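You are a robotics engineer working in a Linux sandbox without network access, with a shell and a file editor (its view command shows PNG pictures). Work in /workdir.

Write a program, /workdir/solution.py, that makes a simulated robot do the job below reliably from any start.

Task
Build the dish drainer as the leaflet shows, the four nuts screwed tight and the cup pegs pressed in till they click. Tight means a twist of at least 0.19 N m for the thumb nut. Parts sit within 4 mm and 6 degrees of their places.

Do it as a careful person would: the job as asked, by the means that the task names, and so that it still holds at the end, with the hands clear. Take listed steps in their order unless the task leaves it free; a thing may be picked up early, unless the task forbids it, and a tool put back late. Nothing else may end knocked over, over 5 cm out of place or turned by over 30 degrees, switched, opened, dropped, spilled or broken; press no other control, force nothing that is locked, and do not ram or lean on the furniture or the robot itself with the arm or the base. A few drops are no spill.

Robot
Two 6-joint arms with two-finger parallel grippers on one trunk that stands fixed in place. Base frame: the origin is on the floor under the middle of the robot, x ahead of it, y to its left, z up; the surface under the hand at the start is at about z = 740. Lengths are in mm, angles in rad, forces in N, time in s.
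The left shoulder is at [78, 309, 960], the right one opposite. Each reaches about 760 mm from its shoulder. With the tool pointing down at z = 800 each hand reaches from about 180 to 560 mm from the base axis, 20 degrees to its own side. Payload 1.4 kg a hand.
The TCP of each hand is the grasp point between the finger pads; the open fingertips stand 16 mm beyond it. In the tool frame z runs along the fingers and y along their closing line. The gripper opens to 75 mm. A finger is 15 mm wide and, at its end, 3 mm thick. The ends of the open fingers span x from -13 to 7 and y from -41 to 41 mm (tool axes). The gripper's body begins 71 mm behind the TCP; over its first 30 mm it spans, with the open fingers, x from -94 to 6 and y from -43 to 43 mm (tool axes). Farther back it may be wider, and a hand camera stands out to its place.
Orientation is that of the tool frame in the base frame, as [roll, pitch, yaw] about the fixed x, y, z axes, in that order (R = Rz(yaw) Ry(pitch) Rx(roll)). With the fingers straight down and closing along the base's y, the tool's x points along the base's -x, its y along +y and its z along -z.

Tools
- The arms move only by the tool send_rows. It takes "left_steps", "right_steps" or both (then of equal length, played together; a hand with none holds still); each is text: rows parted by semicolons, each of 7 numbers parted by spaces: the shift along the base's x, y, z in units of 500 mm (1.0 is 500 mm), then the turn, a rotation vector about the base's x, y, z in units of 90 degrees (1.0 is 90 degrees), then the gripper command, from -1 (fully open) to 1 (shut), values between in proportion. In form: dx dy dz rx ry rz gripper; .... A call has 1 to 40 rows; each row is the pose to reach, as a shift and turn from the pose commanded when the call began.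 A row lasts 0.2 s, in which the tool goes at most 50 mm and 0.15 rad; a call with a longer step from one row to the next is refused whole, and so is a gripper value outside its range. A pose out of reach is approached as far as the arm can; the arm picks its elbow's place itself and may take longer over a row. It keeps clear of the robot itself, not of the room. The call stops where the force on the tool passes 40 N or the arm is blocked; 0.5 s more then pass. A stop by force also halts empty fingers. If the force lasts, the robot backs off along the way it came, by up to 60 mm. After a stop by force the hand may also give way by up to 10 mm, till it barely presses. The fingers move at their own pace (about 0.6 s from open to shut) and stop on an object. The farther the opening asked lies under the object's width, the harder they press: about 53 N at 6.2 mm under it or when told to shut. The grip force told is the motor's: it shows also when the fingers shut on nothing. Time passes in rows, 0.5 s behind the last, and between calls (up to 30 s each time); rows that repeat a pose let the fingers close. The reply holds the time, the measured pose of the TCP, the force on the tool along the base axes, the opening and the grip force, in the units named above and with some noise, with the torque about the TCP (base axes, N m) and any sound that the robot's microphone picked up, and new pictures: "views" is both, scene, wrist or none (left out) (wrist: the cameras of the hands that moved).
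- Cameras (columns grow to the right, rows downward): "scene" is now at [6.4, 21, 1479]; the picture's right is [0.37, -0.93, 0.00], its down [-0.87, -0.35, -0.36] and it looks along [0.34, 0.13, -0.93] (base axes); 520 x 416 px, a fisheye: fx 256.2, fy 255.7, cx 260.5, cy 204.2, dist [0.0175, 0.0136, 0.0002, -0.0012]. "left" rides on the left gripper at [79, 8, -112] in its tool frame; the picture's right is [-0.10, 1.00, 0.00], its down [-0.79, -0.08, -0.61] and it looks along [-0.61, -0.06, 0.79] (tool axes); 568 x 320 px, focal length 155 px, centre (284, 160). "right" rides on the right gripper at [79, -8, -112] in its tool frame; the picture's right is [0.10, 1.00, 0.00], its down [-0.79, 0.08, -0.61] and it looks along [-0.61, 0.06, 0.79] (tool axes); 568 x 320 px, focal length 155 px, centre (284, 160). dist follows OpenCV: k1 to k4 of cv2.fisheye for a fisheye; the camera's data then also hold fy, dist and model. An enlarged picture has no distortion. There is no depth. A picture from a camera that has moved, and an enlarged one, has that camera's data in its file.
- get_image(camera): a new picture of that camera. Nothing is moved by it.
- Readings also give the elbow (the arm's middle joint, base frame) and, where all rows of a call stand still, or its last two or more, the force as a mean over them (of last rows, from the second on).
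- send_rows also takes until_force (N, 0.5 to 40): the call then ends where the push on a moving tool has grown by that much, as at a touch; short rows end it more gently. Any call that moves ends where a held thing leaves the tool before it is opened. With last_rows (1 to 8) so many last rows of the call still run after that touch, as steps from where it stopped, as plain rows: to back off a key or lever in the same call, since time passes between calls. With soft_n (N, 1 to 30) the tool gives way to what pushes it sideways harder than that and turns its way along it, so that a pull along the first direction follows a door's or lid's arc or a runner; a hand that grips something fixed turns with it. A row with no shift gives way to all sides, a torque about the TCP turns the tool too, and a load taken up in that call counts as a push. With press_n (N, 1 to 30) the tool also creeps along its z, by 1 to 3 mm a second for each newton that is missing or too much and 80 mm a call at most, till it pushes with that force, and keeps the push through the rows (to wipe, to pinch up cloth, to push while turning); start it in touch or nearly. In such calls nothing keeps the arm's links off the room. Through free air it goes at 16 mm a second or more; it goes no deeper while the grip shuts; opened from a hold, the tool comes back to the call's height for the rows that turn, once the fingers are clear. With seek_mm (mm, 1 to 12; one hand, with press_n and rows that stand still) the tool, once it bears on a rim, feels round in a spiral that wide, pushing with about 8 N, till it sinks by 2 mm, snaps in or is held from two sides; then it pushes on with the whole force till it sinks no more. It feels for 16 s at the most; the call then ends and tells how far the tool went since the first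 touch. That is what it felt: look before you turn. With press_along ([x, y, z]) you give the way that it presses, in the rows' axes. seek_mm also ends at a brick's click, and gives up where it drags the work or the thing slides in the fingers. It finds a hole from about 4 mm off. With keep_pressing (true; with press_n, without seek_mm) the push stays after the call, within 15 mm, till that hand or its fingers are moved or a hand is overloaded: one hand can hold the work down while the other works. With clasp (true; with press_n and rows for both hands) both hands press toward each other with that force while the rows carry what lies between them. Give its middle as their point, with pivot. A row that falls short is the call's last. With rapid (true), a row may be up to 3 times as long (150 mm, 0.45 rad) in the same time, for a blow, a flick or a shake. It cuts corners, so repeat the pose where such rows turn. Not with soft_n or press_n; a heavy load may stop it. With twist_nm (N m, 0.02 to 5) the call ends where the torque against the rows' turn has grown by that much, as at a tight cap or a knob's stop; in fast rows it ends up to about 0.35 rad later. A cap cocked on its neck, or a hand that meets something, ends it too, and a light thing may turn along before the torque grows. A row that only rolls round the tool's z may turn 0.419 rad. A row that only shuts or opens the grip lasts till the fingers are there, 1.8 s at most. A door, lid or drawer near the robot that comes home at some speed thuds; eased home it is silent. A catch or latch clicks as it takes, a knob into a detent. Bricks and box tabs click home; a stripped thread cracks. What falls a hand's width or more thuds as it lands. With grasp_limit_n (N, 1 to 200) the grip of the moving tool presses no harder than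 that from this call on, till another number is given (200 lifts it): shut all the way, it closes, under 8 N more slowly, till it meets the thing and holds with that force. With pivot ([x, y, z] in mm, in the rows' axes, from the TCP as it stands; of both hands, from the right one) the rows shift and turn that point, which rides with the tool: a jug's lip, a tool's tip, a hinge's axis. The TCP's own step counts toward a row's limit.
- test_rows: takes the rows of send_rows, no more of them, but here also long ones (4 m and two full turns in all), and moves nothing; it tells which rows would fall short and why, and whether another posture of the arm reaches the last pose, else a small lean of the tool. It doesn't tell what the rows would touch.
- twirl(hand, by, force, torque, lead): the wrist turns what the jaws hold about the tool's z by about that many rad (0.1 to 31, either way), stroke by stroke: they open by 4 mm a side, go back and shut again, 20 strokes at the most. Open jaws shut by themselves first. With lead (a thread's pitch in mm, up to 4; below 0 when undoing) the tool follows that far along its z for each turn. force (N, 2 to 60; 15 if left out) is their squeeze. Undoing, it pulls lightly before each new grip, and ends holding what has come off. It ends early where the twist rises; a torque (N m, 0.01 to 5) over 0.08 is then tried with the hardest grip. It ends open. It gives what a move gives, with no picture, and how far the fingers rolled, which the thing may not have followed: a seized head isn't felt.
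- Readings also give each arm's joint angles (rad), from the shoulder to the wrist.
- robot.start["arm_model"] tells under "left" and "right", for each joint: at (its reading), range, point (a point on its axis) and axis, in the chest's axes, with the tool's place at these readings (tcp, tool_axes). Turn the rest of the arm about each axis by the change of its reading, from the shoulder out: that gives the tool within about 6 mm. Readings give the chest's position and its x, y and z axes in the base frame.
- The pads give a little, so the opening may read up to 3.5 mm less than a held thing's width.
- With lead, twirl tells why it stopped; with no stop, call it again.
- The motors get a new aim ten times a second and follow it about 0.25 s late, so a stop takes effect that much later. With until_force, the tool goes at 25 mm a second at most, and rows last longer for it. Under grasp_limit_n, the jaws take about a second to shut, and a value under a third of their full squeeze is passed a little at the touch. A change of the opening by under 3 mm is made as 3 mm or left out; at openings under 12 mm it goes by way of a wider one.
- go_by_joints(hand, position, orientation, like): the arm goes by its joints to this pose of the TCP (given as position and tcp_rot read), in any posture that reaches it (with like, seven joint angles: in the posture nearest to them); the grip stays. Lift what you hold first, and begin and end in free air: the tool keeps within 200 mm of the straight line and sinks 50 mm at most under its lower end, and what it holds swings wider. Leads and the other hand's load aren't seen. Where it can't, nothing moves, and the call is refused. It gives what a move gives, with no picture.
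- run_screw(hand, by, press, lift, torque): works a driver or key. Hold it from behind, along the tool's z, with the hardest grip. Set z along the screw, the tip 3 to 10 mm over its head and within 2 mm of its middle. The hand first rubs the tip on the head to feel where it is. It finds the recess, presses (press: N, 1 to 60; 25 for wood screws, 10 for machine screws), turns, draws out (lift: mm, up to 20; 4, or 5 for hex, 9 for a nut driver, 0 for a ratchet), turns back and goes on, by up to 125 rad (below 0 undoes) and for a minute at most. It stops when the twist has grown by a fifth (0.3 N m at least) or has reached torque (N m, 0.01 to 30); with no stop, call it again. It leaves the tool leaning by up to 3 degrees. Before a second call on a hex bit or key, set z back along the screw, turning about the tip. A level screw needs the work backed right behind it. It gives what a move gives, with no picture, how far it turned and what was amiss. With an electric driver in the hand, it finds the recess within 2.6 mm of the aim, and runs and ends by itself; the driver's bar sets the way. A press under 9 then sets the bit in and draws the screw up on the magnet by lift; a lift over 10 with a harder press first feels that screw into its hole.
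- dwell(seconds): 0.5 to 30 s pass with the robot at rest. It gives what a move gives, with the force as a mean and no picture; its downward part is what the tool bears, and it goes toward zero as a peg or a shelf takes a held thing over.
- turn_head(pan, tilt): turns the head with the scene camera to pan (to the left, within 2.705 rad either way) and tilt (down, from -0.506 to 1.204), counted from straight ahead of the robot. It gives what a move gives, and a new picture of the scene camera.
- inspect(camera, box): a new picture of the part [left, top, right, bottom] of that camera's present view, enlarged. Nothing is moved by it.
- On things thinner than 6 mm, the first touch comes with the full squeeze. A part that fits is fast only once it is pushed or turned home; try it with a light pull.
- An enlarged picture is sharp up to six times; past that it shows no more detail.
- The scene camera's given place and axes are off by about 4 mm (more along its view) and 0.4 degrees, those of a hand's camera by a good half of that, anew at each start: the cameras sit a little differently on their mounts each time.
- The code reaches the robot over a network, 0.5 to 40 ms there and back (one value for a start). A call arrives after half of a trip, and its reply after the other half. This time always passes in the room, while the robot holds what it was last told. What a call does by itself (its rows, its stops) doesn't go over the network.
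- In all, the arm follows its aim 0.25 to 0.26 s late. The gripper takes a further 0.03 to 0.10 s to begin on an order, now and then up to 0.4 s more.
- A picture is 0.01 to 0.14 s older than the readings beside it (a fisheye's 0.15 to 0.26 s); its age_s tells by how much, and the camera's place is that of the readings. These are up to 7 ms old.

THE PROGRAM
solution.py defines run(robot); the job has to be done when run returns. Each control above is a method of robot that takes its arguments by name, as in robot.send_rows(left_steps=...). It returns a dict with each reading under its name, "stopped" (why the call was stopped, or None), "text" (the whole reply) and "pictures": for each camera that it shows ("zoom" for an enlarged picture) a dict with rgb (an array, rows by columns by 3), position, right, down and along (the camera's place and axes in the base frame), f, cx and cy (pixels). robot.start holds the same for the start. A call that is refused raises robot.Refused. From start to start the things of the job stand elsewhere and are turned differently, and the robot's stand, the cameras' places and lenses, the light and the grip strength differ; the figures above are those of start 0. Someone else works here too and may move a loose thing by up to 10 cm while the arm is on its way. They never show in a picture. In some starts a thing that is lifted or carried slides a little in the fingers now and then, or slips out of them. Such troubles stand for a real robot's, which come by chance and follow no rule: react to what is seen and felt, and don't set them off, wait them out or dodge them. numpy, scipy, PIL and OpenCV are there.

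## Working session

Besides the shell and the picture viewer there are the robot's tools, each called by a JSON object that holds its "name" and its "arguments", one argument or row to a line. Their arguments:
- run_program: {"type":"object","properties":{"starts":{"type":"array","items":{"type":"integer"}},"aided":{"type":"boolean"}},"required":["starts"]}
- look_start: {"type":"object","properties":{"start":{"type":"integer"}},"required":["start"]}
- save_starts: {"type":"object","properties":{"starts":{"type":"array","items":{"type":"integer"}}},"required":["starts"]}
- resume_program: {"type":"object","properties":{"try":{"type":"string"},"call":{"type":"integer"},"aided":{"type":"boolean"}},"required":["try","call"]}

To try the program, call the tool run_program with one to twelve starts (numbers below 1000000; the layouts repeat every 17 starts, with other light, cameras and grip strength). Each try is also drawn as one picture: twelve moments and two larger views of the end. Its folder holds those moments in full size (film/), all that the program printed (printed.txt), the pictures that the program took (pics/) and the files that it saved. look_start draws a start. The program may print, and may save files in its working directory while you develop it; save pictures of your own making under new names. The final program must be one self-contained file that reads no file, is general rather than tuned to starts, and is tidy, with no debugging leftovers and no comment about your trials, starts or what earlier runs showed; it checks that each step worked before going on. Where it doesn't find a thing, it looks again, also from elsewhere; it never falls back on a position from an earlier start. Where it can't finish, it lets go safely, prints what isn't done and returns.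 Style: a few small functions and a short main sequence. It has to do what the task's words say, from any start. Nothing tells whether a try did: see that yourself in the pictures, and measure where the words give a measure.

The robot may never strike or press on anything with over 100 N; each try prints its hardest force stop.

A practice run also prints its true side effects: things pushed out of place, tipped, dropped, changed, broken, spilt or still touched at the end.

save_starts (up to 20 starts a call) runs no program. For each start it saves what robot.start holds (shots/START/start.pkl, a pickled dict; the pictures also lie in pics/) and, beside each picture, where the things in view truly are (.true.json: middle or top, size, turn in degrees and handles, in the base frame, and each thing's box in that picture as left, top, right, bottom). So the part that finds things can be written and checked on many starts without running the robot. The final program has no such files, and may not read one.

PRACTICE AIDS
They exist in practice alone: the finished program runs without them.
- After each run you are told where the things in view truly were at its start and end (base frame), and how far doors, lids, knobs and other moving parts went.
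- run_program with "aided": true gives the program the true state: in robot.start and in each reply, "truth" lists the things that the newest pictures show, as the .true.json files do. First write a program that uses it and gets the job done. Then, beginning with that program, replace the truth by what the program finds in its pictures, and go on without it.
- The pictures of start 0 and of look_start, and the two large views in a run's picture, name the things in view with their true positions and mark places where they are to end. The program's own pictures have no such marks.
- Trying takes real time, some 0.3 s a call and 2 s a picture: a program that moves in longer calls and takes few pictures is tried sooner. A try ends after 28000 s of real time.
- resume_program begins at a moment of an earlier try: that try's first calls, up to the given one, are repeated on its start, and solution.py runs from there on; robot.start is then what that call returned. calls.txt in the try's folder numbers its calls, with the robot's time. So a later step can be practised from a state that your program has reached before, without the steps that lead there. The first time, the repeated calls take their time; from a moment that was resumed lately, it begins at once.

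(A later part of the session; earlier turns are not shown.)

```bash
cd /workdir && cat src/e_survey.py src/f_plan.py
```

```text
# ---------------------------------------------------------------- finding things on the table

CELL, MAP_CORNER, MAP_SIZE = 2.0, np.array([1000.0, 750.0]), (450, 750)
MAP = np.dstack([*(MAP_CORNER[:, None, None] - CELL * np.indices(MAP_SIZE)), np.full(MAP_SIZE, TABLE_Z)])


def blur(image, mm):
    return cv2.GaussianBlur(image.astype(np.float32), (0, 0), mm / CELL)


def top_view(views):
    """Views from one eye, merged into one that looks straight down and evenly lit. Its pixels are the map's cells."""
    rgb, best = np.zeros(MAP.shape, np.float32), np.zeros(MAP_SIZE)
    for view in views:
        pixels, depth = view.project(MAP)
        inside = np.minimum(pixels, view.size - 1 - pixels).min(-1) * (depth > 0)
        better = inside > best
        rgb[better], best[better] = view.sample(pixels)[better], inside[better]
    tints = tint(rgb)
    tints -= np.median(tints[(best > 0) & (abs(MAP[..., :2] - (520, 0)) < (190, 450)).all(-1)], axis=0)
    plain = (norm(tints[..., 1:]) < 0.2) & (tints[..., 0] > -0.6) & (best > 0)
    tints -= blur(tints * plain[..., None], 60) / (blur(plain, 60)[..., None] + 0.02)
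    tints[best == 0] = 0
    rgb = np.exp((tints + PAINT_TINT[PAINT["table"]]) @ np.linalg.inv(TINT).T) - 12
    eye = views[0].camera.place
    cy, cx = (MAP_CORNER - eye[:2]) / CELL + 0.5
    camera = Body("camera", frame(eye, [[0, -1, 0], [-1, 0, 0], [0, 0, -1]]))
    return View({"rgb": rgb.clip(0, 255).astype(np.uint8), "f": (eye[2] - TABLE_Z) / CELL, "cx": cx, "cy": cy}, camera)


def paint_masks(top):
    bright, warm, green = np.moveaxis(tint(top.rgb) - PAINT_TINT[PAINT["table"]], -1, 0)
    grey = (abs(warm + 0.15) < 0.3) & (abs(green) < 0.25)
    ridge, dent = [cv2.morphologyEx(bright, kind, np.ones((9, 9), np.uint8)) for kind in (cv2.MORPH_TOPHAT, cv2.MORPH_BLACKHAT)]
    masks = {"teal": (warm < -0.8) & (green > 0.4), "wood": warm > 0.3,
             "tray": (warm < -0.3) & (green < 0.3) & (bright < -0.2), "black": grey & (bright < -0.7),
             "white": grey & (ridge > 0.1) & (bright > -0.1), "shade": grey & (bright < -0.1),
             "pit": (bright < -0.7) & (dent > 0.15), "table": (abs(warm) < 0.2) & (abs(green) < 0.2) & (bright > -0.7)}
    return {PAINT[name]: mask for name, mask in masks.items()}


def cells_of(points):
    cells = np.clip((MAP_CORNER - points[..., :2]) / CELL + 0.5, 0, np.array(MAP_SIZE) - 1).astype(int)
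    return cells[..., 0], cells[..., 1]


def fill(image, pixels, value):
    cv2.fillConvexPoly(image, cv2.convexHull((pixels.clip(-3000, 3000) * 16).astype(np.int32)), value, shift=4)


def distance_to(mask):
    return cv2.distanceTransform((~mask).astype(np.uint8), cv2.DIST_L2, 5).clip(0, 1e4) * CELL


def covered(top, bodies):
    """The pixels behind some bodies."""
    mask = np.zeros(MAP_SIZE, np.uint8)
    for body in bodies:
        for solid in body.solids:
            pixels, depth = top.project(apply(body.pose, solid.corners))
            if depth.min() > 1:
                fill(mask, pixels, 1)
    return mask > 0


def extent(bodies):
    return np.vstack([apply(body.pose, solid.corners) for body in bodies for solid in body.solids])


def probes(family, paints):
    """Groups of points of one paint that the bodies show from above; last, points of the table around them."""
    points = extent(family)
    x, y = np.linspace(points.min(0) - 14, points.max(0) + 14, 90).T[:2]
    eye = np.array([x.mean(), y.mean(), 20000])
    rays = unit(corners(x, y, [TABLE_Z]) - eye)
    depth, paint = cast(family, eye, rays)
    hits = eye + rays * np.minimum(depth, eye[2] - TABLE_Z)[:, None]
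    clear = ndimage.distance_transform_edt((depth > 9e4).reshape(90, 90), (x[1] - x[0], y[1] - y[0])).ravel()
    wanted = (clear == 0) | (abs(clear - 12) < 4)
    groups = [(p, hits[wanted & (paint == p) & ((hits[:, 2] > TABLE_Z + 60) == high)]) for p in paints for high in (True, False)]
    return [(p, np.random.default_rng(0).permutation(points)[:32]) for p, points in groups if len(points)]


def paint_score(top, masks, groups, turn, shifts):
    """How well the probes lie on pixels of their paints, once turned and then shifted in each of some ways."""
    eye, shares = top.camera.place, []
    for paint, points in groups:
        points = points @ turn.T - eye
        cells = cells_of(eye[:2] + (shifts[:, None, :2] + points[:, :2]) * (TABLE_Z - eye[2]) / points[:, 2:])
        shares.append(masks[paint][cells].mean(1))
    return np.mean(shares[:-1], 0) * (0.4 + 0.6 * shares[-1])


def likely_moves(top, masks, groups, count):
    """The moves over the table that lay the probes best on their paints."""
    paint, points = groups[0]
    anchor, middle = points[norm(points - points.mean(0)).argmin()], groups[-1][1].mean(0)
    places = top.at_height(np.random.default_rng(0).permutation(np.argwhere(masks[paint] == 1))[:2500, ::-1], anchor[2])
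    turns = [rz(yaw) for yaw in np.radians(np.arange(0, 360, 5))]
    score = np.array([paint_score(top, masks, groups, R, places - R @ anchor) for R in turns])
    middles, moves = np.array([places + R @ (middle - anchor) for R in turns]), []
    score[(np.minimum(*[norm(middles - shoulder(hand)) for hand in SIDE]) > 850) | (abs(middles[..., 1]) > 660)] = 0
    while len(moves) < count and score.max(initial=0) > 0.3:
        i, j = np.unravel_index(score.argmax(), score.shape)
        moves.append(frame(places[j] - turns[i] @ anchor, turns[i]))
        score[norm(middles - middles[i, j]) < 20] = 0
    return moves


def sliding(body, mm, rad):
    """The slack of a body that lies on the table."""
    level = abs(body.pose[2, :3])
    return loose(body, mm * (1 - level), rad * level * (body.kind not in ROUND))


def find(top, body, family, known, anywhere):
    """Looks for a body, with all that rides on it, where the known bodies leave room: anywhere, or only where
    it was. Returns how well it fits."""
    hidden = distance_to(covered(top, known)) < 3
    masks = {paint: np.where(hidden, 0.6, mask) for paint, mask in paint_masks(top).items()}
    trials, scene = [(0.0, body.local)], known + family
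    start = body.local = on_table(0, 0) @ UPRIGHT if anywhere else body.local
    groups = probes(family, masks)
    yaws = {"base": (0, 180), "divider": (0, 36, 72, 108, 144)}.get(body.kind, (0,))
    for move, yaw in itertools.product(likely_moves(top, masks, groups, 6), yaws) if anywhere else [(np.eye(4), 0)]:
        body.local = move @ start @ frame(rotation=rz(np.radians(yaw)))
        turn = 0 if body.kind in ROUND else (0.06, 7)
        best_nudge(top, family, body, lattice((12, 9), (12, 9), 0, 0, 0, turn), scene, spacing=3)
        share, _ = fit([top], family, [sliding(body, 8, 0.3)], scene, (3, 2, 2), 2)
        done = body.local @ inv(start)
        score = paint_score(top, masks, groups, done[:3, :3], done[None, :3, 3])[0]
        trials.append((score * np.mean(list(share.values())), body.local))
    quality, body.local = max(trials, key=lambda trial: trial[0])
    return quality


def unexplained(top, known):
    """The pixels that show neither bare table nor a known body."""
    masks, bright = paint_masks(top), tint(top.rgb)[..., 0]
    busy = (abs(bright - blur(bright, 4)) > 0.1) | masks[PAINT["wood"]] | masks[PAINT["teal"]]
    return busy & (distance_to(covered(top, known)) > 14)


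def clutter_heights(top, busy):
    """How high something unknown may stand on each cell. The largest such thing ahead is the leaflet, which leans back."""
    solid = distance_to(distance_to(busy) > 45) > 45
    solid, wall = distance_to(distance_to(~solid) > 14) < 16, MAP[..., 0] > 900
    blobs = ndimage.label(solid & ~wall)[0]
    leaflet = blobs == 1 + np.bincount(blobs[abs(MAP[..., 1]) < 300], minlength=2)[1:].argmax()
    heights, standing = np.full(MAP_SIZE, TABLE_Z, np.float32), solid | wall
    for height in range(10, 290, 10):
        heights[standing] = TABLE_Z + height + 10
        standing &= (solid | wall)[cells_of(top.at_height(top.project(MAP + height * UP)[0], TABLE_Z))]
        standing &= ~leaflet | (CELL * np.cumsum(leaflet[::-1], 0)[::-1] > 0.42 * height)
    return heights


# ---------------------------------------------------------------- planning

Grip = collections.namedtuple("Grip", "height opening width headings turns offsets give lift entry rim seated")
EVERY_WAY, BOTH_WAYS = np.arange(0, 360, 15), (0, 180)
LEAN = [(0, a, 0) for a in (10, -10, 18, -18, 26, -26)]
TWIST = [(0, 0, a) for a in (15, -15, 30, -30)]
# Where the pads take each part and how far it lines itself up between them; the heights that clear its seats;
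# how much too high it rests on the rim of its place, and under which height it must be inside.
GRIPS = {"rail": Grip(11, 36, 24, (0,), BOTH_WAYS, (0, 25, -25, 50, -50), [], 15, 37, None, 6),
         "nut": Grip(9.5, 38, 25, (0,), EVERY_WAY, (0,), [], 15, 11, 5.3, 2.6),
         "tall hoop": Grip(116, 26, 12, (90,), BOTH_WAYS, (0,), LEAN, 36, 27, 20, 10),
         "low hoop": Grip(82, 26, 12, (90,), BOTH_WAYS, (0,), LEAN, 36, 27, 20, 10),
         "peg": Grip(85, 34, 16, (0,), EVERY_WAY, (0,), [], 22, 21, 14.5, 9.5),
         "pot": Grip(68, 75, 56, (0,), EVERY_WAY, (0,), [], 15, 16, 9.2, 4.6),
         "divider": Grip(85, 40, 22, (0, 90), BOTH_WAYS, (0,), TWIST, 15, 84, 76, 10),
         "rim": Grip(17.5, 20, 4, (0,), BOTH_WAYS, (0, 15, -15, 30, -30), [], 25, 25, None, None)}
TILTS = np.radians([-20, -10, 0, 10, 20, 28, 35, 42, 48, 53, 58, 63])
Transfer = collections.namedtuple("Transfer", "cost hand part take hold")
NO_WAY = Transfer(np.inf, None, None, None, None)


@functools.lru_cache(None)
def skin(kind):
    """Points all over a shape's surface."""
    points = []
    for solid in SHAPES[kind]:
        low, high = solid.corners.min(0), solid.corners.max(0)
        grid = corners(*[np.linspace(a + 0.1, b - 0.1, int((b - a) / 9) + 2) for a, b in zip(low, high)])
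        depth = (grid @ solid.planes[:, :3].T + solid.planes[:, 3]).max(1)
        points += [grid[(depth < 0) & (depth > -5)]] + [np.linspace(a, b, int(norm(b - a) / 8) + 2) for a, b in solid.ends]
    points = np.vstack(points)
    return points[np.unique(np.round(points / 4), axis=0, return_index=True)[1]]


def hand_skin(opening):
    return np.vstack([skin("finger+") + (0, opening / 2, 0), skin("finger-") - (0, opening / 2, 0), skin("palm")])


def grasp(point, heading, tilt):
    """The tool's pose that has a point between the pads."""
    return tool_pose(point, heading, tilt) @ frame(-PAD)


def map_pixels(points):
    return (MAP_CORNER - points[:, :2])[:, ::-1] / CELL


def hull_mask(points):
    mask = np.zeros(MAP_SIZE, np.uint8)
    fill(mask, map_pixels(points), 1)
    return mask > 0


class Room:
    """The heights of all that stands around, widened by a tight and by a roomy margin.
    After a setback its costs are shuffled a little, so that the next try is not the same."""

    def __init__(self, world, without=()):
        heights = world.clutter.copy()
        solids = [apply(body.pose, solid.corners) for body in world.standing(without) for solid in body.solids if solid.bulk]
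        for points in sorted(solids, key=lambda points: points[:, 2].max()):
            fill(heights, map_pixels(points), float(points[:, 2].max()))
        self.heights, self.whim = np.maximum(heights, world.clutter), world.whim
        self.tight, self.roomy = [cv2.dilate(self.heights, cv2.getStructuringElement(cv2.MORPH_ELLIPSE, (k, k))) for k in (3, 13)]

    def clearance(self, poses, points, roomy=False):
        """How high the lowest of some points, which ride on the poses, stays above things."""
        p = points @ np.swapaxes(poses[..., :3, :3], -1, -2) + poses[..., None, :3, 3]
        return (p[..., 2] - (self.roomy if roomy else self.tight)[cells_of(p)]).min(-1)

    def cost(self, hand, poses, opening, lift):
        """How awkward it is for a hand to come down by the lift to each pose; infinite if it cannot."""
        cost = np.maximum(strain(hand.joints_to(poses)), strain(hand.joints_to(raised(poses, lift))))
        fine, points = np.isfinite(cost), hand_skin(opening)
        tight, roomy = self.clearance(poses[fine], points), self.clearance(poses[fine], points[points[:, 2] < -15], True)
        cost[fine] += np.where(tight < -0.5, np.inf, np.clip(1 - roomy / 10, 0, 1.5))
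        return cost + min(self.whim, 1) * np.random.default_rng(self.whim).random(cost.shape)


def exits(room, hand, T, points):
    """Postures with room around them that lie in a straight, rising line from a pose; and the length of each line."""
    inward = unit((shoulder(hand.name) - T[:3, 3]) * (1, 1, 0))
    for height, back in [(0, 0), *itertools.product((20, 45, 75, 110, 150, 200), (0, 0.4, 1))]:
        poses = np.array([shifted(T, u * (UP + back * inward)) for u in np.linspace(0, height, height // 8 + 1)])
        postures, clear = hand.joints_to(poses), room.clearance(poses, points)
        if (not height or np.isfinite(strain(postures[1:], 0.02)).all()) and clear.min() >= min(clear[0], 2) \
                and room.clearance(poses[-1], points, True) > 12:
            yield postures[-1], height * (1 + back) / 2


def tilt_cost(tilt):
    return (np.maximum(abs(tilt), -1.5 * tilt) / 0.6) ** 2


def turns_of(kind):
    return np.array([frame(rotation=rz(a)) for a in np.radians(GRIPS[kind].turns)])


def plan_transfer(room, hands, part, goal, room_there=None):
    """The easiest way for one hand to take a part and set it at a goal: the tool's pose there and on the part."""
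    grip, best = GRIPS[part.kind], NO_WAY._replace(part=part)
    ways = list(itertools.product(np.radians(grip.headings), TILTS, grip.offsets))
    holds = np.array([grasp((x, 0, grip.height), heading, tilt) for heading, tilt, x in ways])
    variants = turns_of(part.kind) @ holds[:, None]
    gives = np.radians([(0, 0, 0)] + grip.give)
    takes = part.pose @ np.array([turned(np.eye(4), v, grip.height * UP) for v in gives]) @ variants[:, :, None]
    way_cost = np.array([tilt_cost(tilt) + (x / 45) ** 2 for _, tilt, x in ways])
    entry = grip.entry if goal[2, 3] > TABLE_Z + 1 else 15
    for hand in hands:
        take = (room.cost(hand, takes, grip.opening, grip.lift) + (norm(gives) / 0.3) ** 2).reshape(len(ways), -1)
        cost = way_cost + take.min(1) + (room_there or room).cost(hand, goal @ variants, grip.width + 6, entry).min(1)
        for i in cost.argsort()[:4]:
            pose = takes[i].reshape(-1, 4, 4)[take[i].argmin()]
            if cost[i] < best.cost and any(exits(room, hand, raised(pose, grip.lift), hand_skin(grip.opening))):
                best = Transfer(cost[i], hand, part, pose, holds[i])
    return best


def stretch(*places):
    """How far one arm has to stretch to get to all these places."""
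    return np.min([sum(np.maximum(norm((p - shoulder(hand))[..., :2]) - 430, 0) for p in places) for hand in SIDE], 0) / 80


def plan_rest(world, part, goal=None, avoid=None):
    """A free place on the table to set a part down: out of a mask's way, or on the way to a goal."""
    room, here = Room(world, [part]), part.pose
    taken = (room.heights > TABLE_Z) | ~world.table | (avoid if avoid is not None else False)
    space = distance_to(taken)[::10, ::10].ravel()
    spots = MAP[::10, ::10].reshape(-1, 3)
    rank = stretch(spots, part.place) + stretch(spots, spots if goal is None else goal[:3, 3])
    rank += np.maximum(60 - space, 0) / 20 + norm(spots - part.place) / 400
    rank[(space < min(GRIPS[part.kind].width, 30) + 5) | (norm(spots - part.place) < 30)] = np.inf
    best = (np.inf, None, None)
    for _ in range(14):
        i = rank.argmin()
        if np.isinf(rank[i]):
            break
        for yaw in {yaw_of(here), yaw_of(here if goal is None or part.kind in ROUND else goal)}:
            spot = on_table(*spots[i, :2], yaw)
            if room.clearance(spot, skin(part.kind), True) < -1:
                continue
            first = plan_transfer(room, world.hands, part, spot)
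            cost = first.cost + rank[i] / 2
            if goal is not None and cost < best[0]:
                cost += plan_transfer(room, world.hands, Body(part.kind, spot), goal).cost
            best = min(best, (cost, first, spot), key=lambda option: option[0])
        rank[norm(spots - spots[i]) < 45] = np.inf
    return best


def plan_shift(world, jobs, stay):
    """Where to slide the base so that jobs (hands, point on the base, weight) come within easy reach.
    Returns the shift and the small things that lie in its way."""
    base, small = world.base, [b for b in world.standing() if b.parent is None and b.kind in ("nut", "pot", "divider")]
    shifts = corners(np.arange(-220, 31, 10), np.arange(-200, 201, 10), [0])
    cost = np.where(norm(shifts) > 0, 2 + norm(shifts) / 150, 0)
    for hands, point, weight in jobs:
        reach = np.min([norm((apply(base.pose, point) + shifts - shoulder(hand))[:, :2]) for hand in hands], 0)
        cost += weight * (np.maximum(reach - 450, 0) / 50) ** 2
    edge = skin("base")[skin("base")[:, 2] == RIM_TOP] * (1.03, 1.04, 1)
    edge = apply(base.pose, edge[::2])
    path = shifts[:, None] * np.linspace(0, 1, 12)[:, None]
    fixed = Room(world, [base] + small).heights > TABLE_Z
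    rails = np.any([hull_mask(extent([b])) for b in world.standing([base]) if b.kind == "rail"] + [fixed & False], 0)
    outside = (distance_to(world.table) > 35) | (MAP[..., 0] < 215)
    for mask, where in ((fixed, path), (distance_to(rails) < 14, path[:, [0, -1]]), (outside, path[:, [0, -1]])):
        touching = mask[cells_of(edge + where[:, :, None])].sum(-1)
        cost[(touching > touching[:, :1]).any(1)] = np.inf
    in_way = {}
    for thing in small:
        beside = np.maximum(abs(apply(inv(base.pose), thing.place - path)[..., :2]) - (150, 110), 0)
        in_way[thing] = (norm(beside).min(1) < norm(skin(thing.kind)[:, :2]).max() + 12) & (norm(shifts) > 0)
        cost[in_way[thing]] += np.inf if thing in stay else 1.5
    i = cost.argmin()
    return shifts[i], [thing for thing in small if in_way[thing][i]]


def plan_drag(world, thing, shift):
    """The easiest way to slide a thing: the base by its rim, a holder by what it holds, a part by itself."""
    handles, lead = [body for body in world.family(thing) if body.kind in GRIPS], np.zeros(3)
    if thing is world.base:
        way = shift @ thing.pose[:3, :3]
        lead = way / (abs(way[:2]) / (148, 108)).max()
        handles = [Body("rim", frame((np.clip(lead[0], -125, 125), np.copysign(108, way[1]), 0)), thing),
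                   Body("rim", frame((np.copysign(148, way[0]), np.clip(lead[1], -85, 85), 0), rz(np.pi / 2)), thing)]
    plans = [plan_transfer(Room(world, [h]), world.hands, h, shifted(h.pose, shift), Room(world, [thing])) for h in handles]
    return min(plans, default=NO_WAY, key=lambda plan: plan.cost + norm(plan.part.place - apply(thing.pose, lead)) / 40)


def plan_room(world, part, cost_then):
    """Which neighbour of a part to slide a little, and how, so that a cost falls most. Holders stay near their homes."""
    best = (np.inf, None, None, None)
    for thing in [b for b in world.standing()[:-1] if b.parent is None and b is not part]:
        here, foot = thing.local, apply(thing.pose, skin(thing.kind))
        if norm(foot - part.place).min() > 150 and thing is not world.base:
            continue
        blocked = (Room(world, [thing]).heights > TABLE_Z) | (distance_to(world.table) > 10)
        for shift in lathe(0, 0, [(32, 0)], 8):
            touching = blocked[cells_of(foot + np.linspace(0, 1.15, 4)[:, None, None] * shift)].sum(1)
            if touching.max() == touching[0] and norm(thing.place + shift - world.homes.get(thing, thing.place + shift)) < 38:
                thing.local = shifted(here, shift)
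                cost, thing.local = cost_then(), here
                plan = plan_drag(world, thing, shift) if cost < best[0] else NO_WAY
                best = min(best, (cost + plan.cost, plan, thing, shift), key=lambda option: option[0])
    return best


def plan_strokes(room, hands, nut):
    """The hand, its tilt and the range of headings for turning a nut clockwise."""
    headings, best = np.radians(np.arange(360, -360, -6)), (np.inf, None, 0, 0, 0)
    for hand, tilt in itertools.product(hands, TILTS[TILTS > -0.1]):
        poses = np.array([grasp(nut + GRIPS["nut"].height * UP, heading, tilt) for heading in headings[:60]])
        cost = np.tile(room.cost(hand, poses, 34, 25), 2)
        for steps in range(6, 27, 2):
            worst = np.lib.stride_tricks.sliding_window_view(cost, steps + 1).max(1)
            i = worst.argmin()
            if worst[i] + tilt_cost(tilt) + 30 / steps < best[0]:
                best = (worst[i] + tilt_cost(tilt) + 30 / steps, hand, tilt, headings[i], headings[i + steps])
    return best


def plan_route(room, hand, goal, opening):
    """Joint postures that lead the hand, and what it holds, from above where it is to above a goal."""
    points = hand_skin(opening)
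    if hand.held:
        points = np.vstack([points, apply(inv(hand.pose) @ hand.held.pose, skin(hand.held.kind))])
    starts, ends = [list(exits(room, hand, T, points)) for T in (hand.pose, goal)]
    draws = np.random.default_rng(0).uniform((220, -150, 830, -2.6, -0.1), (520, 480, 1100, 2.6, 0.6), (300, 5))
    poses = np.array([tool_pose(draw[:3] * (1, SIDE[hand.name], 1), *draw[3:]) for draw in draws])
    poses = poses[np.isfinite(strain(hand.joints_to(poses)))]
    stops = np.array([q for q, _ in ends + starts] + list(hand.joints_to(poses[room.clearance(poses, points, True) > 20])))
    length = norm((stops[:, None] - stops) * (400, 350, 300, 200, 200, 130)) + 40
    to_go = (length[:, :len(ends)] + [extra for _, extra in ends]).min(1, initial=np.inf)
    to_go[:len(ends)] = [extra for _, extra in ends]
    queue, reached = sorted((extra + to_go[i], extra, [i]) for i, (_, extra) in enumerate(starts, len(ends))), set()
    for _ in range(6000):
        if not queue or not ends:
            break
        _, so_far, path = heapq.heappop(queue)
        if path[-1] in reached:
            continue
        if len(path) > 1:
            leg = np.linspace(*stops[path[-2:]], int(length[path[-2], path[-1]] / 16))[1:-1]
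            if any(room.clearance(hand.true_pose(q), points, True) < 12 for q in [*leg[2::4], *leg]):
                continue
        if path[-1] < len(ends):
            return stops[path]
        reached.add(path[-1])
        for i, step in enumerate(length[path[-1]]):
            if i not in reached:
                heapq.heappush(queue, (so_far + step + to_go[i], so_far + step, path + [i]))
    raise Trouble(f"the {hand.name} hand finds no free way to {goal[:3, 3].round()}")
```

```bash
cd /workdir && cat src/g_world.py src/i_main.py; cat dev3.py; cat mk.sh; cat dbg.sh
```

```text
# ---------------------------------------------------------------- what the robot knows of the table

CERTAIN = {"nut": 0.62, "rail": 0.52}


class World:
    def __init__(self, robot):
        self.robot, self.hands = robot, [Hand(robot, name) for name in SIDE]
        kinds = ["base", "hoop holder", "peg holder", "rail", "rail", "divider", "pot"] + ["nut"] * 4
        self.kit = [Body(kind, on_table(0, 0)) for kind in kinds]
        self.base, hoops, pegs = self.kit[:3]
        self.kit += [Body("tall hoop" if i > 2 else "low hoop", frame((42 * (i - 2.5), 0, 5)), hoops) for i in range(6)]
        self.kit += [Body("peg", frame((55 * i, 0, 5)), pegs) for i in (-1, 0, 1)]
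        self.trunk, self.lost, self.untight = Body("trunk", np.eye(4)), set(self.kit[:len(kinds)]), []
        self.clutter, self.table = np.full(MAP_SIZE, TABLE_Z, np.float32), np.zeros(MAP_SIZE, bool)
        self.homes, self.whim = {}, 0

    def standing(self, without=()):
        gone = [*without, *self.lost, *[hand.tool for hand in self.hands]]
        return [body for body in self.kit if not any(body.rides_on(other) for other in gone)] + [self.trunk]

    def missing(self):
        return [body for body in self.kit if body in self.lost]

    def scene(self):
        return self.standing() + [body for hand in self.hands for body in hand.bodies + [hand.held] if body]

    def family(self, body):
        return [other for other in self.kit if other.rides_on(body)]


def travel(world, hand, goal, opening=None):
    """Takes a hand to a pose, with the other one out of the way."""
    for other in world.hands:
        if other is not hand:
            park(world, other)
    move(world, hand, goal, opening)


def move(world, hand, goal, opening=None):
    stops = plan_route(Room(world), hand, goal, max(hand.opening, opening or 0))
    if norm(hand.true_pose(stops[0])[:3, 3] - hand.pose[:3, 3]) > 5:
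        hand.go(hand.true_pose(stops[0]), 25)
    if opening is not None:
        hand.grip = 1 - 2 * opening / FULL_OPENING
    hand.swing(stops[1:])
    hand.go(goal, 20)


def park(world, hand):
    s = SIDE[hand.name]
    aside = tool_pose(shoulder(hand.name) + (50, s * 240, 60), 1.35 * s, 0.2)
    if norm(hand.pose[:3, 3] - aside[:3, 3]) > 30:
        move(world, hand, aside)


def search(world, top, bodies, anywhere=True):
    """Looks for some things in a view from above. Those that it does not show are lost."""
    for body in bodies:
        world.lost.add(body)
        before = body.local
        quality = find(top, body, world.family(body), world.scene(), anywhere)
        if not anywhere and norm(gap(before, body.local) * (1, 1, 1, 100, 100, 100)) < 14:
            body.local = before
        debug("find" if anywhere else "check", body.kind, round(quality, 2), body.place)  # DEV
        if quality > CERTAIN.get(body.kind, 0.35):
            world.lost.remove(body)


def map_table(world, top):
    """Notes where the holders stood at first, where the table is sure to be, and what else stands around."""
    world.homes = {**{body: body.place for body in world.standing() if "holder" in body.kind}, **world.homes}
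    points, busy = extent(world.standing()[:-1]), unexplained(top, world.scene())
    box = hull_mask(corners(*zip(points.min(0), points.max(0))))
    world.table |= hull_mask(points) | (box & (distance_to(busy) > 10) & paint_masks(top)[PAINT["table"]])
    world.clutter = clutter_heights(top, busy & (MAP[..., 0] > MAP[world.table][:, 0].min()))


def survey(world):
    """Finds all that stands on the table with the head's camera."""
    for hand in world.hands:
        park(world, hand)
    world.robot.turn_head(pan=0.0, tilt=1.0)
    boxes = [[left, top, left + 110, top + 110] for top in (100, 200) for left in (55, 155, 255, 355)]
    pictures = [world.robot.inspect(camera="scene", box=box)["pictures"]["zoom"] for box in boxes]
    top = top_view([View(picture, Body("camera", camera_pose(picture))) for picture in pictures])
    in_view = distance_to(covered(top, [world.trunk])) > 12
    search(world, top, [b for b in world.standing()[:-1] if b.parent is None and in_view[cells_of(b.place)]], False)
    search(world, top, world.missing())
    snap([top], world.standing()[:-1], world, "survey")  # DEV
    if world.base in world.lost:
        raise Trouble("the base is not to be seen")
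    map_table(world, top)


def search_by_hand(world):
    """Looks for the lost things with the hands' cameras, first where the robot hides the table from its head."""
    for x, y in itertools.product((210, 400, 600), (-100, 100, -330, 330)):
        hand = world.hands[y < 0]
        if world.lost and not hand.held:
            for pose in viewpoints(world, hand, np.array([x, y, TABLE_Z]), 1, (150, 200)):
                travel(world, hand, pose)
                top = top_view([hand.view()])
                search(world, top, world.missing())
                snap([top], world.standing()[:-1], world, "hand")  # DEV


def calibrate_camera(world, hand):
    """Finds how the camera sits on the gripper, by the fingertips."""
    hand.set_opening(60)
    view, slack = hand.view(), [loose(hand.camera, 2, 2, 2, 0.003, 0.003, 0.003)]
    fit([view], hand.fingers, slack, world.scene(), (4, 3, 2), 2)
    tips = [apply(finger.pose, (0, 0, z)) for finger in hand.fingers for z in (16, -20)]
    share, _ = fit([enlarge(world.robot, hand.name, view, tips)], hand.fingers, slack, world.scene(), (5, 3, 2))
    debug("camera", gap(slack[0][1], hand.camera.local) * K, list(share.values()))  # DEV


def viewpoints(world, hand, target, count, heights):
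    """Poses, as unlike each other as may be, from which the hand's camera has a good view of a point."""
    rng, room = np.random.default_rng(0), Room(world)
    draws = rng.uniform((-280, -250, heights[0], -np.pi, -0.25), (60, 250, heights[1], np.pi, 0.45), (1500, 5))
    poses = np.array([tool_pose(target + draw[:3], *draw[3:]) for draw in draws])
    seen = (np.linalg.inv(poses @ hand.camera.local) @ np.r_[target, 1])[:, :3]
    postures = hand.joints_to(poses)
    off_axis = np.arccos(unit(seen) @ unit(np.array([0, -0.3, 1])))
    cost = strain(postures) + off_axis + norm(seen) / 500
    good = np.argsort(cost)[:250]
    good = good[np.isfinite(cost[good]) & (off_axis[good] < 0.5) & (room.clearance(poses[good], hand_skin(60), True) > 30)]
    chosen = list(good[:1])
    while 0 < len(chosen) < count:
        unlike = norm((postures[good, None] - postures[chosen]) * (2, 1, 1, 1.5, 1.5, 1)).min(1)
        chosen.append(good[(unlike - cost[good]).argmax()])
    return sorted(poses[chosen], key=lambda T: hand.joints_to(T)[5])


def calibrate_arm(world, hand):
    """Finds the errors of an arm's joints from views of the base."""
    base, hand.sightings = world.base, []
    for pose in viewpoints(world, hand, base.place, 7, (160, 220)):
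        travel(world, hand, pose)
        view, slack, scene = hand.view(), [loose(hand.wrist, 2 * UNKNOWN_ARM)], world.scene()
        before = hand.pose  # DEV
        best_nudge(view, [base], hand.wrist, lattice(0, 0, 0, (0.12, 17), (0.12, 17), (0.09, 5)), scene, blur=2, spacing=6)
        fit([view], [base], slack, scene, (6, 4, 3))
        halves = [apply(base.pose, corners(x, (-110, 110), (0, 40))) for x in ((-150, 0), (0, 150))]
        views = [v for v in (enlarge(world.robot, hand.name, view, half) for half in halves) if v]
        share, information = fit(views or [view], [base], slack, scene, (4, 3, 2))
        debug(hand.name, "share %.2f" % share[base], hand.pose[:3, 3] - before[:3, 3], rotvec(hand.pose @ inv(before)) * 1e3)  # DEV
        if share[base] > 0.6:
            hand.learn(information * 0.1)
    debug("zero", hand.zero * 1e3, hand.shift)  # DEV
    if len(hand.sightings) < 4:
        raise Trouble(f"the {hand.name} hand does not see the base where it should be")


# ---------------------------------------------------------------- the leaflet's steps

STEPS = {"rail": [(0, y, FLOOR) for y in RAIL_Y],
         "nut": [(x, y, FLOOR + RAIL_HEIGHT + THREAD) for x in (-STUD_X, STUD_X) for y in RAIL_Y],
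         "tall hoop": [(x, np.mean(RAIL_Y), FLOOR) for x in HOOP_X[:3]],
         "low hoop": [(x, np.mean(RAIL_Y), FLOOR) for x in HOOP_X[3:]],
         "peg": [(x, y, FLOOR) for x, y in SOCKETS],
         "pot": [(*RING, FLOOR)],
         "divider": [(*RING, FLOOR + 4)]}


def spare(world, kind):
    return [b for b in world.standing() if b.kind == kind and b.parent is not world.base]


def open_places(world, kind):
    built = [b.local[:3, 3] for b in world.kit if b.kind == kind and b.parent is world.base]
    return [place for place in STEPS[kind] if all(norm(place - other) > 12 for other in built)]


def jobs_left(world, now):
    jobs = []
    for kind in STEPS:
        sides = {"left" if b.place[1] > 0 else "right" for b in spare(world, kind)}
        hands = list(SIDE) if kind == "nut" or not sides else sides
        jobs += [(hands, place, 1 if kind == now else 0.5) for place in open_places(world, kind)]
    return jobs


def choose_places(world, kind, parts):
    """The places to fill next: the farthest from the parts first, so that nothing is in the way later."""
    places, side = open_places(world, kind), shoulder("left" if parts[0].place[1] > 0 else "right")
    return places if kind == "nut" else [max(places, key=lambda place: norm(apply(world.base.pose, place) - side))]


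def easiest(world, parts):
    """The easiest transfer of one of some like parts into the drainer, and its place there."""
    places = [frame(place) for place in choose_places(world, parts[0].kind, parts)]
    options = [(plan_transfer(room, world.hands, part, world.base.pose @ goal), goal)
               for part in parts for room in [Room(world, [part])] for goal in places]
    return min(options, key=lambda option: option[0].cost)


def add_part(world, kind):
    """Builds in the easiest part of a kind. If even that is awkward, hands it on by way of the table or makes room for it."""
    base, parts = world.base, spare(world, kind)
    if not parts:
        raise Trouble(f"no {kind} is to be found")
    plan, goal = easiest(world, parts)
    debug("plan", kind, plan.cost, plan.hand and plan.hand.name, plan.part.place, goal[:3, 3])  # DEV
    if plan.cost > 3 and not plan.part.parent:
        cost, first, spot = plan_rest(world, plan.part, base.pose @ goal)
        if cost < plan.cost:
            debug("relay", cost, spot[:3, 3])  # DEV
            return carry(world, first, spot, None)
    if plan.cost > 3:
        cost, *how = plan_room(world, plan.part, lambda: easiest(world, [plan.part])[0].cost)
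        if cost + 1.2 < plan.cost:
            debug("relay", cost, how[1].kind, how[2])  # DEV
            return drag(world, *how)
    if not plan.hand:
        raise Trouble(f"no hand can bring a {kind} to its place")
    carry(world, plan, goal, base)


def build(world):
    """Goes through the leaflet's steps from wherever the work stands."""
    for hand in world.hands:
        if hand.held:
            give(world, hand, *hand.errand)
    for kind in STEPS:
        if open_places(world, kind):
            checkpoint(world, kind)  # DEV
            slide_base(world, jobs_left(world, kind))
        while open_places(world, kind) or (kind == "nut" and world.untight):
            checkpoint(world, f"{kind}{len(open_places(world, kind))}{'s' * len(world.untight)}")  # DEV
            if kind == "nut" and world.untight:
                screw(world, world.untight[0])
                world.untight.pop(0)
            else:
                add_part(world, kind)
            world.whim = 0


def get_ready(world):
    """Frees the hands from where they are, takes stock of the table and makes sure of the arms."""
    for hand in world.hands:
        back_off(world, hand)
    survey(world)
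    for hand in world.hands:
        if len(hand.sightings) < 4:
            calibrate_camera(world, hand)
            calibrate_arm(world, hand)
    search_by_hand(world)


def attempt(*steps):
    """Runs some steps till one fails. Tells whether all worked."""
    try:
        for step in steps:
            step()
        return True
    except Trouble as trouble:
        print("Setback:", trouble)
        debug("SETBACK", trouble, [f.name for f in traceback.extract_tb(trouble.__traceback__)][1:], CALLS[0])  # DEV
        return False


def left_to_do(world):
    return [f"{kind} not built in" for kind in STEPS for _ in open_places(world, kind)] + ["nut not tight"] * len(world.untight)


def run(robot, world=None):
    world, setbacks = world or World(robot), collections.Counter()
    while max(setbacks.values(), default=0) < 5 and not attempt(lambda: get_ready(world), lambda: build(world)):
        setbacks[len(left_to_do(world))] += 1
        world.whim = setbacks[len(left_to_do(world))] - 1
    for hand in world.hands:
        attempt(lambda: back_off(world, hand), lambda: park(world, hand))
    print("Not done: " + ", ".join(left_to_do(world)) if left_to_do(world) else "The drainer is built.")
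import pickle, sys, glob, traceback, time
np.set_printoptions(precision=1,suppress=True,linewidth=220)
K=np.array([1,1,1,1e3,1e3,1e3]); SHOTS=[]; LINES=[]; CALLS=[0]
TRUTH={}; SEEN=[]
def heard_text(r):
    return [l for l in r['text'].split('\n') if any(w in l.lower() for w in ('sound','click','thud','crack','heard'))]
class Count:
    def __init__(s,robot): s.r=robot; s.start=robot.start; s.Refused=robot.Refused
    def __getattr__(s,n):
        f=getattr(s.r,n)
        def g(**k):
            CALLS[0]+=1; r=f(**k)
            for t in r.get('truth') or []: TRUTH[t['name'],tuple(np.round(np.array(t['centre'][:2])/25))]=(CALLS[0],t)
            SEEN.extend(r.get("truth") or [] if r.get("pictures") else [])
            if r.get('stopped') and 'twist_nm' not in k: debug('STOPPED',r['stopped'])
            if n=='send_rows' and heard_text(r): debug('HEARD',heard_text(r))
            return r
        return g
_dbg=open('debug.txt','w')
def debug(*a,**k): print(*a,**k,file=_dbg,flush=True)
def snap(views,bodies,world,tag=''):
    sc=world.scene(); ims=[]
    for v in views:
        im=v.rgb.copy()
        for b in bodies:
            for p in Edges(b,v,sc,4).pixels().round().astype(int):
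                if v.holds(p,0): im[p[1],p[0]]=(255,0,255)
        ims.append(im)
    im=np.hstack(ims); cv2.putText(im,f'{len(SHOTS)} {tag}',(4,14),0,.5,(255,255,0),1)
    cv2.imwrite(f's{len(SHOTS):03d}.jpg',im[...,::-1],[1,95]); debug(f'   [s{len(SHOTS)} c{CALLS[0]}]'); SHOTS.append(tag)
for _c in (Body,Solid,Hand,World): setattr(sys.modules['__main__'],_c.__name__,_c); _c.__module__='__main__'
def checkpoint(world,name):
    r=world.robot; name=name.replace(' ','_')
    for o in world.hands+[world]: o.robot=None
    pickle.dump((world,CALLS[0]),open(name+'.pkl','wb')); debug('CHECKPOINT',name,CALLS[0])
    for o in world.hands+[world]: o.robot=r
def restore(robot,run,name):
    world,CALLS[0]=pickle.load(open(glob.glob(f'/workdir/runs/{run}*/{name}.pkl')[0],'rb'))
    for o in world.hands+[world]: o.robot=robot
    for b in world.kit+[world.trunk]+[b for h in world.hands for b in h.bodies]: b.solids=SHAPES.get(b.kind,[])
    return world
_run=run
def run(robot):
    t=time.time()
    try: (globals().get('resumed') or _run)(Count(robot))
    except Exception: debug(traceback.format_exc()); print(traceback.format_exc()[-400:])
    print('real time',round(time.time()-t))
JLOG=[]; _send=Hand.send
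def _logged(self,aims,**o):
    try: return _send(self,aims,**o)
    finally: JLOG.append((CALLS[0],self.name,sys._getframe(1).f_code.co_name,[f.name for f in traceback.extract_stack()][-8:],joints_for(self.name,self.aim),self.joints,self.force,np.array(self.reply[self.name+'_torque']),self.opening,self.held and self.held.kind))
Hand.send=_logged
import atexit
_run2=run
def run(robot):
    _run2(robot); pickle.dump(JLOG,open('jlog.pkl','wb'))
def verdict(robot):
    T={}
    def add(r):
        for t in r.get('truth') or []:
            if not any(n==t['name'] and norm(np.array(c)-t['centre'])<4 for n,c in T): T[t['name'],tuple(t['centre'])]=t
    add(robot.turn_head(pan=0.0,tilt=1.0))
    B=[t for t in T.values() if t['name']=='drainer base']
    if not B: return
    B=on_table(*B[0]['centre'][:2],np.radians(B[0]['yaw']))
    for l in range(100,400,45):
        for t in (170,215,260): add(robot.inspect(camera='scene',box=[l,t,l+50,t+50]))
    names={'drainer rail':('rail',10),'thumb nut':('nut',7-THREAD),'tall hoop':('tall hoop',61),'low hoop':('low hoop',43.5),'cup peg':('peg',50),'cutlery pot':('pot',40),'pot divider':('divider',50)}
    out=[]; ok=0
    for (n,c),t in T.items():
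        if n in names:
            k,h=names[n]; p=apply(inv(B),c); d=min((p-g-h*UP for g in np.array(STEPS[k])),key=norm)
            yaw=0 if k in ROUND else np.degrees(wrap(np.radians(t['yaw'])-yaw_of(B),np.pi))
            good=norm(d)<4 and t['tilt']<6 and abs(yaw)<6; ok+=good
            out.append(f"{k[:4]} {norm(d):.1f}/{t['tilt']}"+(f"/y{yaw:.0f}" if abs(yaw)>2 else '')+('' if good else f' BAD{c}'))
    debug('VERDICT',ok,'of 17:',', '.join(o for o in out if 'BAD' not in o or ok>12))
_run3=run
def run(robot):
    _run3(robot)
    if 'truth' in robot.start: verdict(robot)
NAMES={'rail':('drainer rail',10),'nut':('thumb nut',7),'tall hoop':('tall hoop',61),'low hoop':('low hoop',43.5),'peg':('cup peg',50),'pot':('cutlery pot',40),'divider':('pot divider',50),'base':('drainer base',0),'hoop holder':('hoop holder',17),'peg holder':('peg holder',10)}
_look=look
def look(world,hand,traced,slack,spots,steps=()):
    SEEN.clear(); share=_look(world,hand,traced,slack,spots,steps); part=traced[0]
    n,h=NAMES[part.kind]; c=apply(part.pose,(0,0,h)); P=[t for t in SEEN if t['name']==n]; B=[t for t in SEEN if t['name']=='drainer base']
    if P:
        t=min(P,key=lambda t:norm(c-t['centre'])); rel=''
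        if B and world.base in traced and part is not world.base:
            e=apply(inv(world.base.pose),c)-apply(inv(on_table(*B[0]['centre'][:2],np.radians(B[0]['yaw']))),t['centre']); rel=f' rel {e}'
        debug('  TRUE',part.kind,'held' if hand.held else 'stand',c-t['centre'],'tilt',t['tilt'],rel)
    return share
#!/bin/bash
# mk.sh [RUN CHECKPOINT] : dev build (src/*.py + dev3.py), optionally resuming from a pickled world
( cat src/[a-z]_*.py; cat dev3.py; if [ -n "$1" ]; then echo "def resumed(robot):
    world=restore(robot,'$1','$2'); ${3:-_run(robot,world)}"; fi ) > solution.py
# dbg.sh RUN[_startS] [grep -v pattern] : compact debug log
python - "$@" <<'P'
import sys,glob,re
t=open(sorted(glob.glob(f'runs/{sys.argv[1]}')+glob.glob(f'runs/{sys.argv[1]}_*'))[0]+'/debug.txt').read()
t=re.sub(r'\n   \[(s\d+) c(\d+)\]',r' \1c\2',t); t=t.replace('-0. ','0 ').replace(' 0. ',' 0 ').replace('-0.]','0]'); t=re.sub(r'(?<=\S) +',' ',t).replace('[ ','[').replace(' ]',']').replace("'",'').replace('  lower ','').replace('  stroke ','')
t=re.sub(r'Traceback.*\n(?=  File.*\n.*\n(.*\n)?\S)','',t,flags=re.S)
L=[l for l in t.split('\n') if not (len(sys.argv)>2 and re.search(sys.argv[2],l))]
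print('\n'.join(L))
P
```

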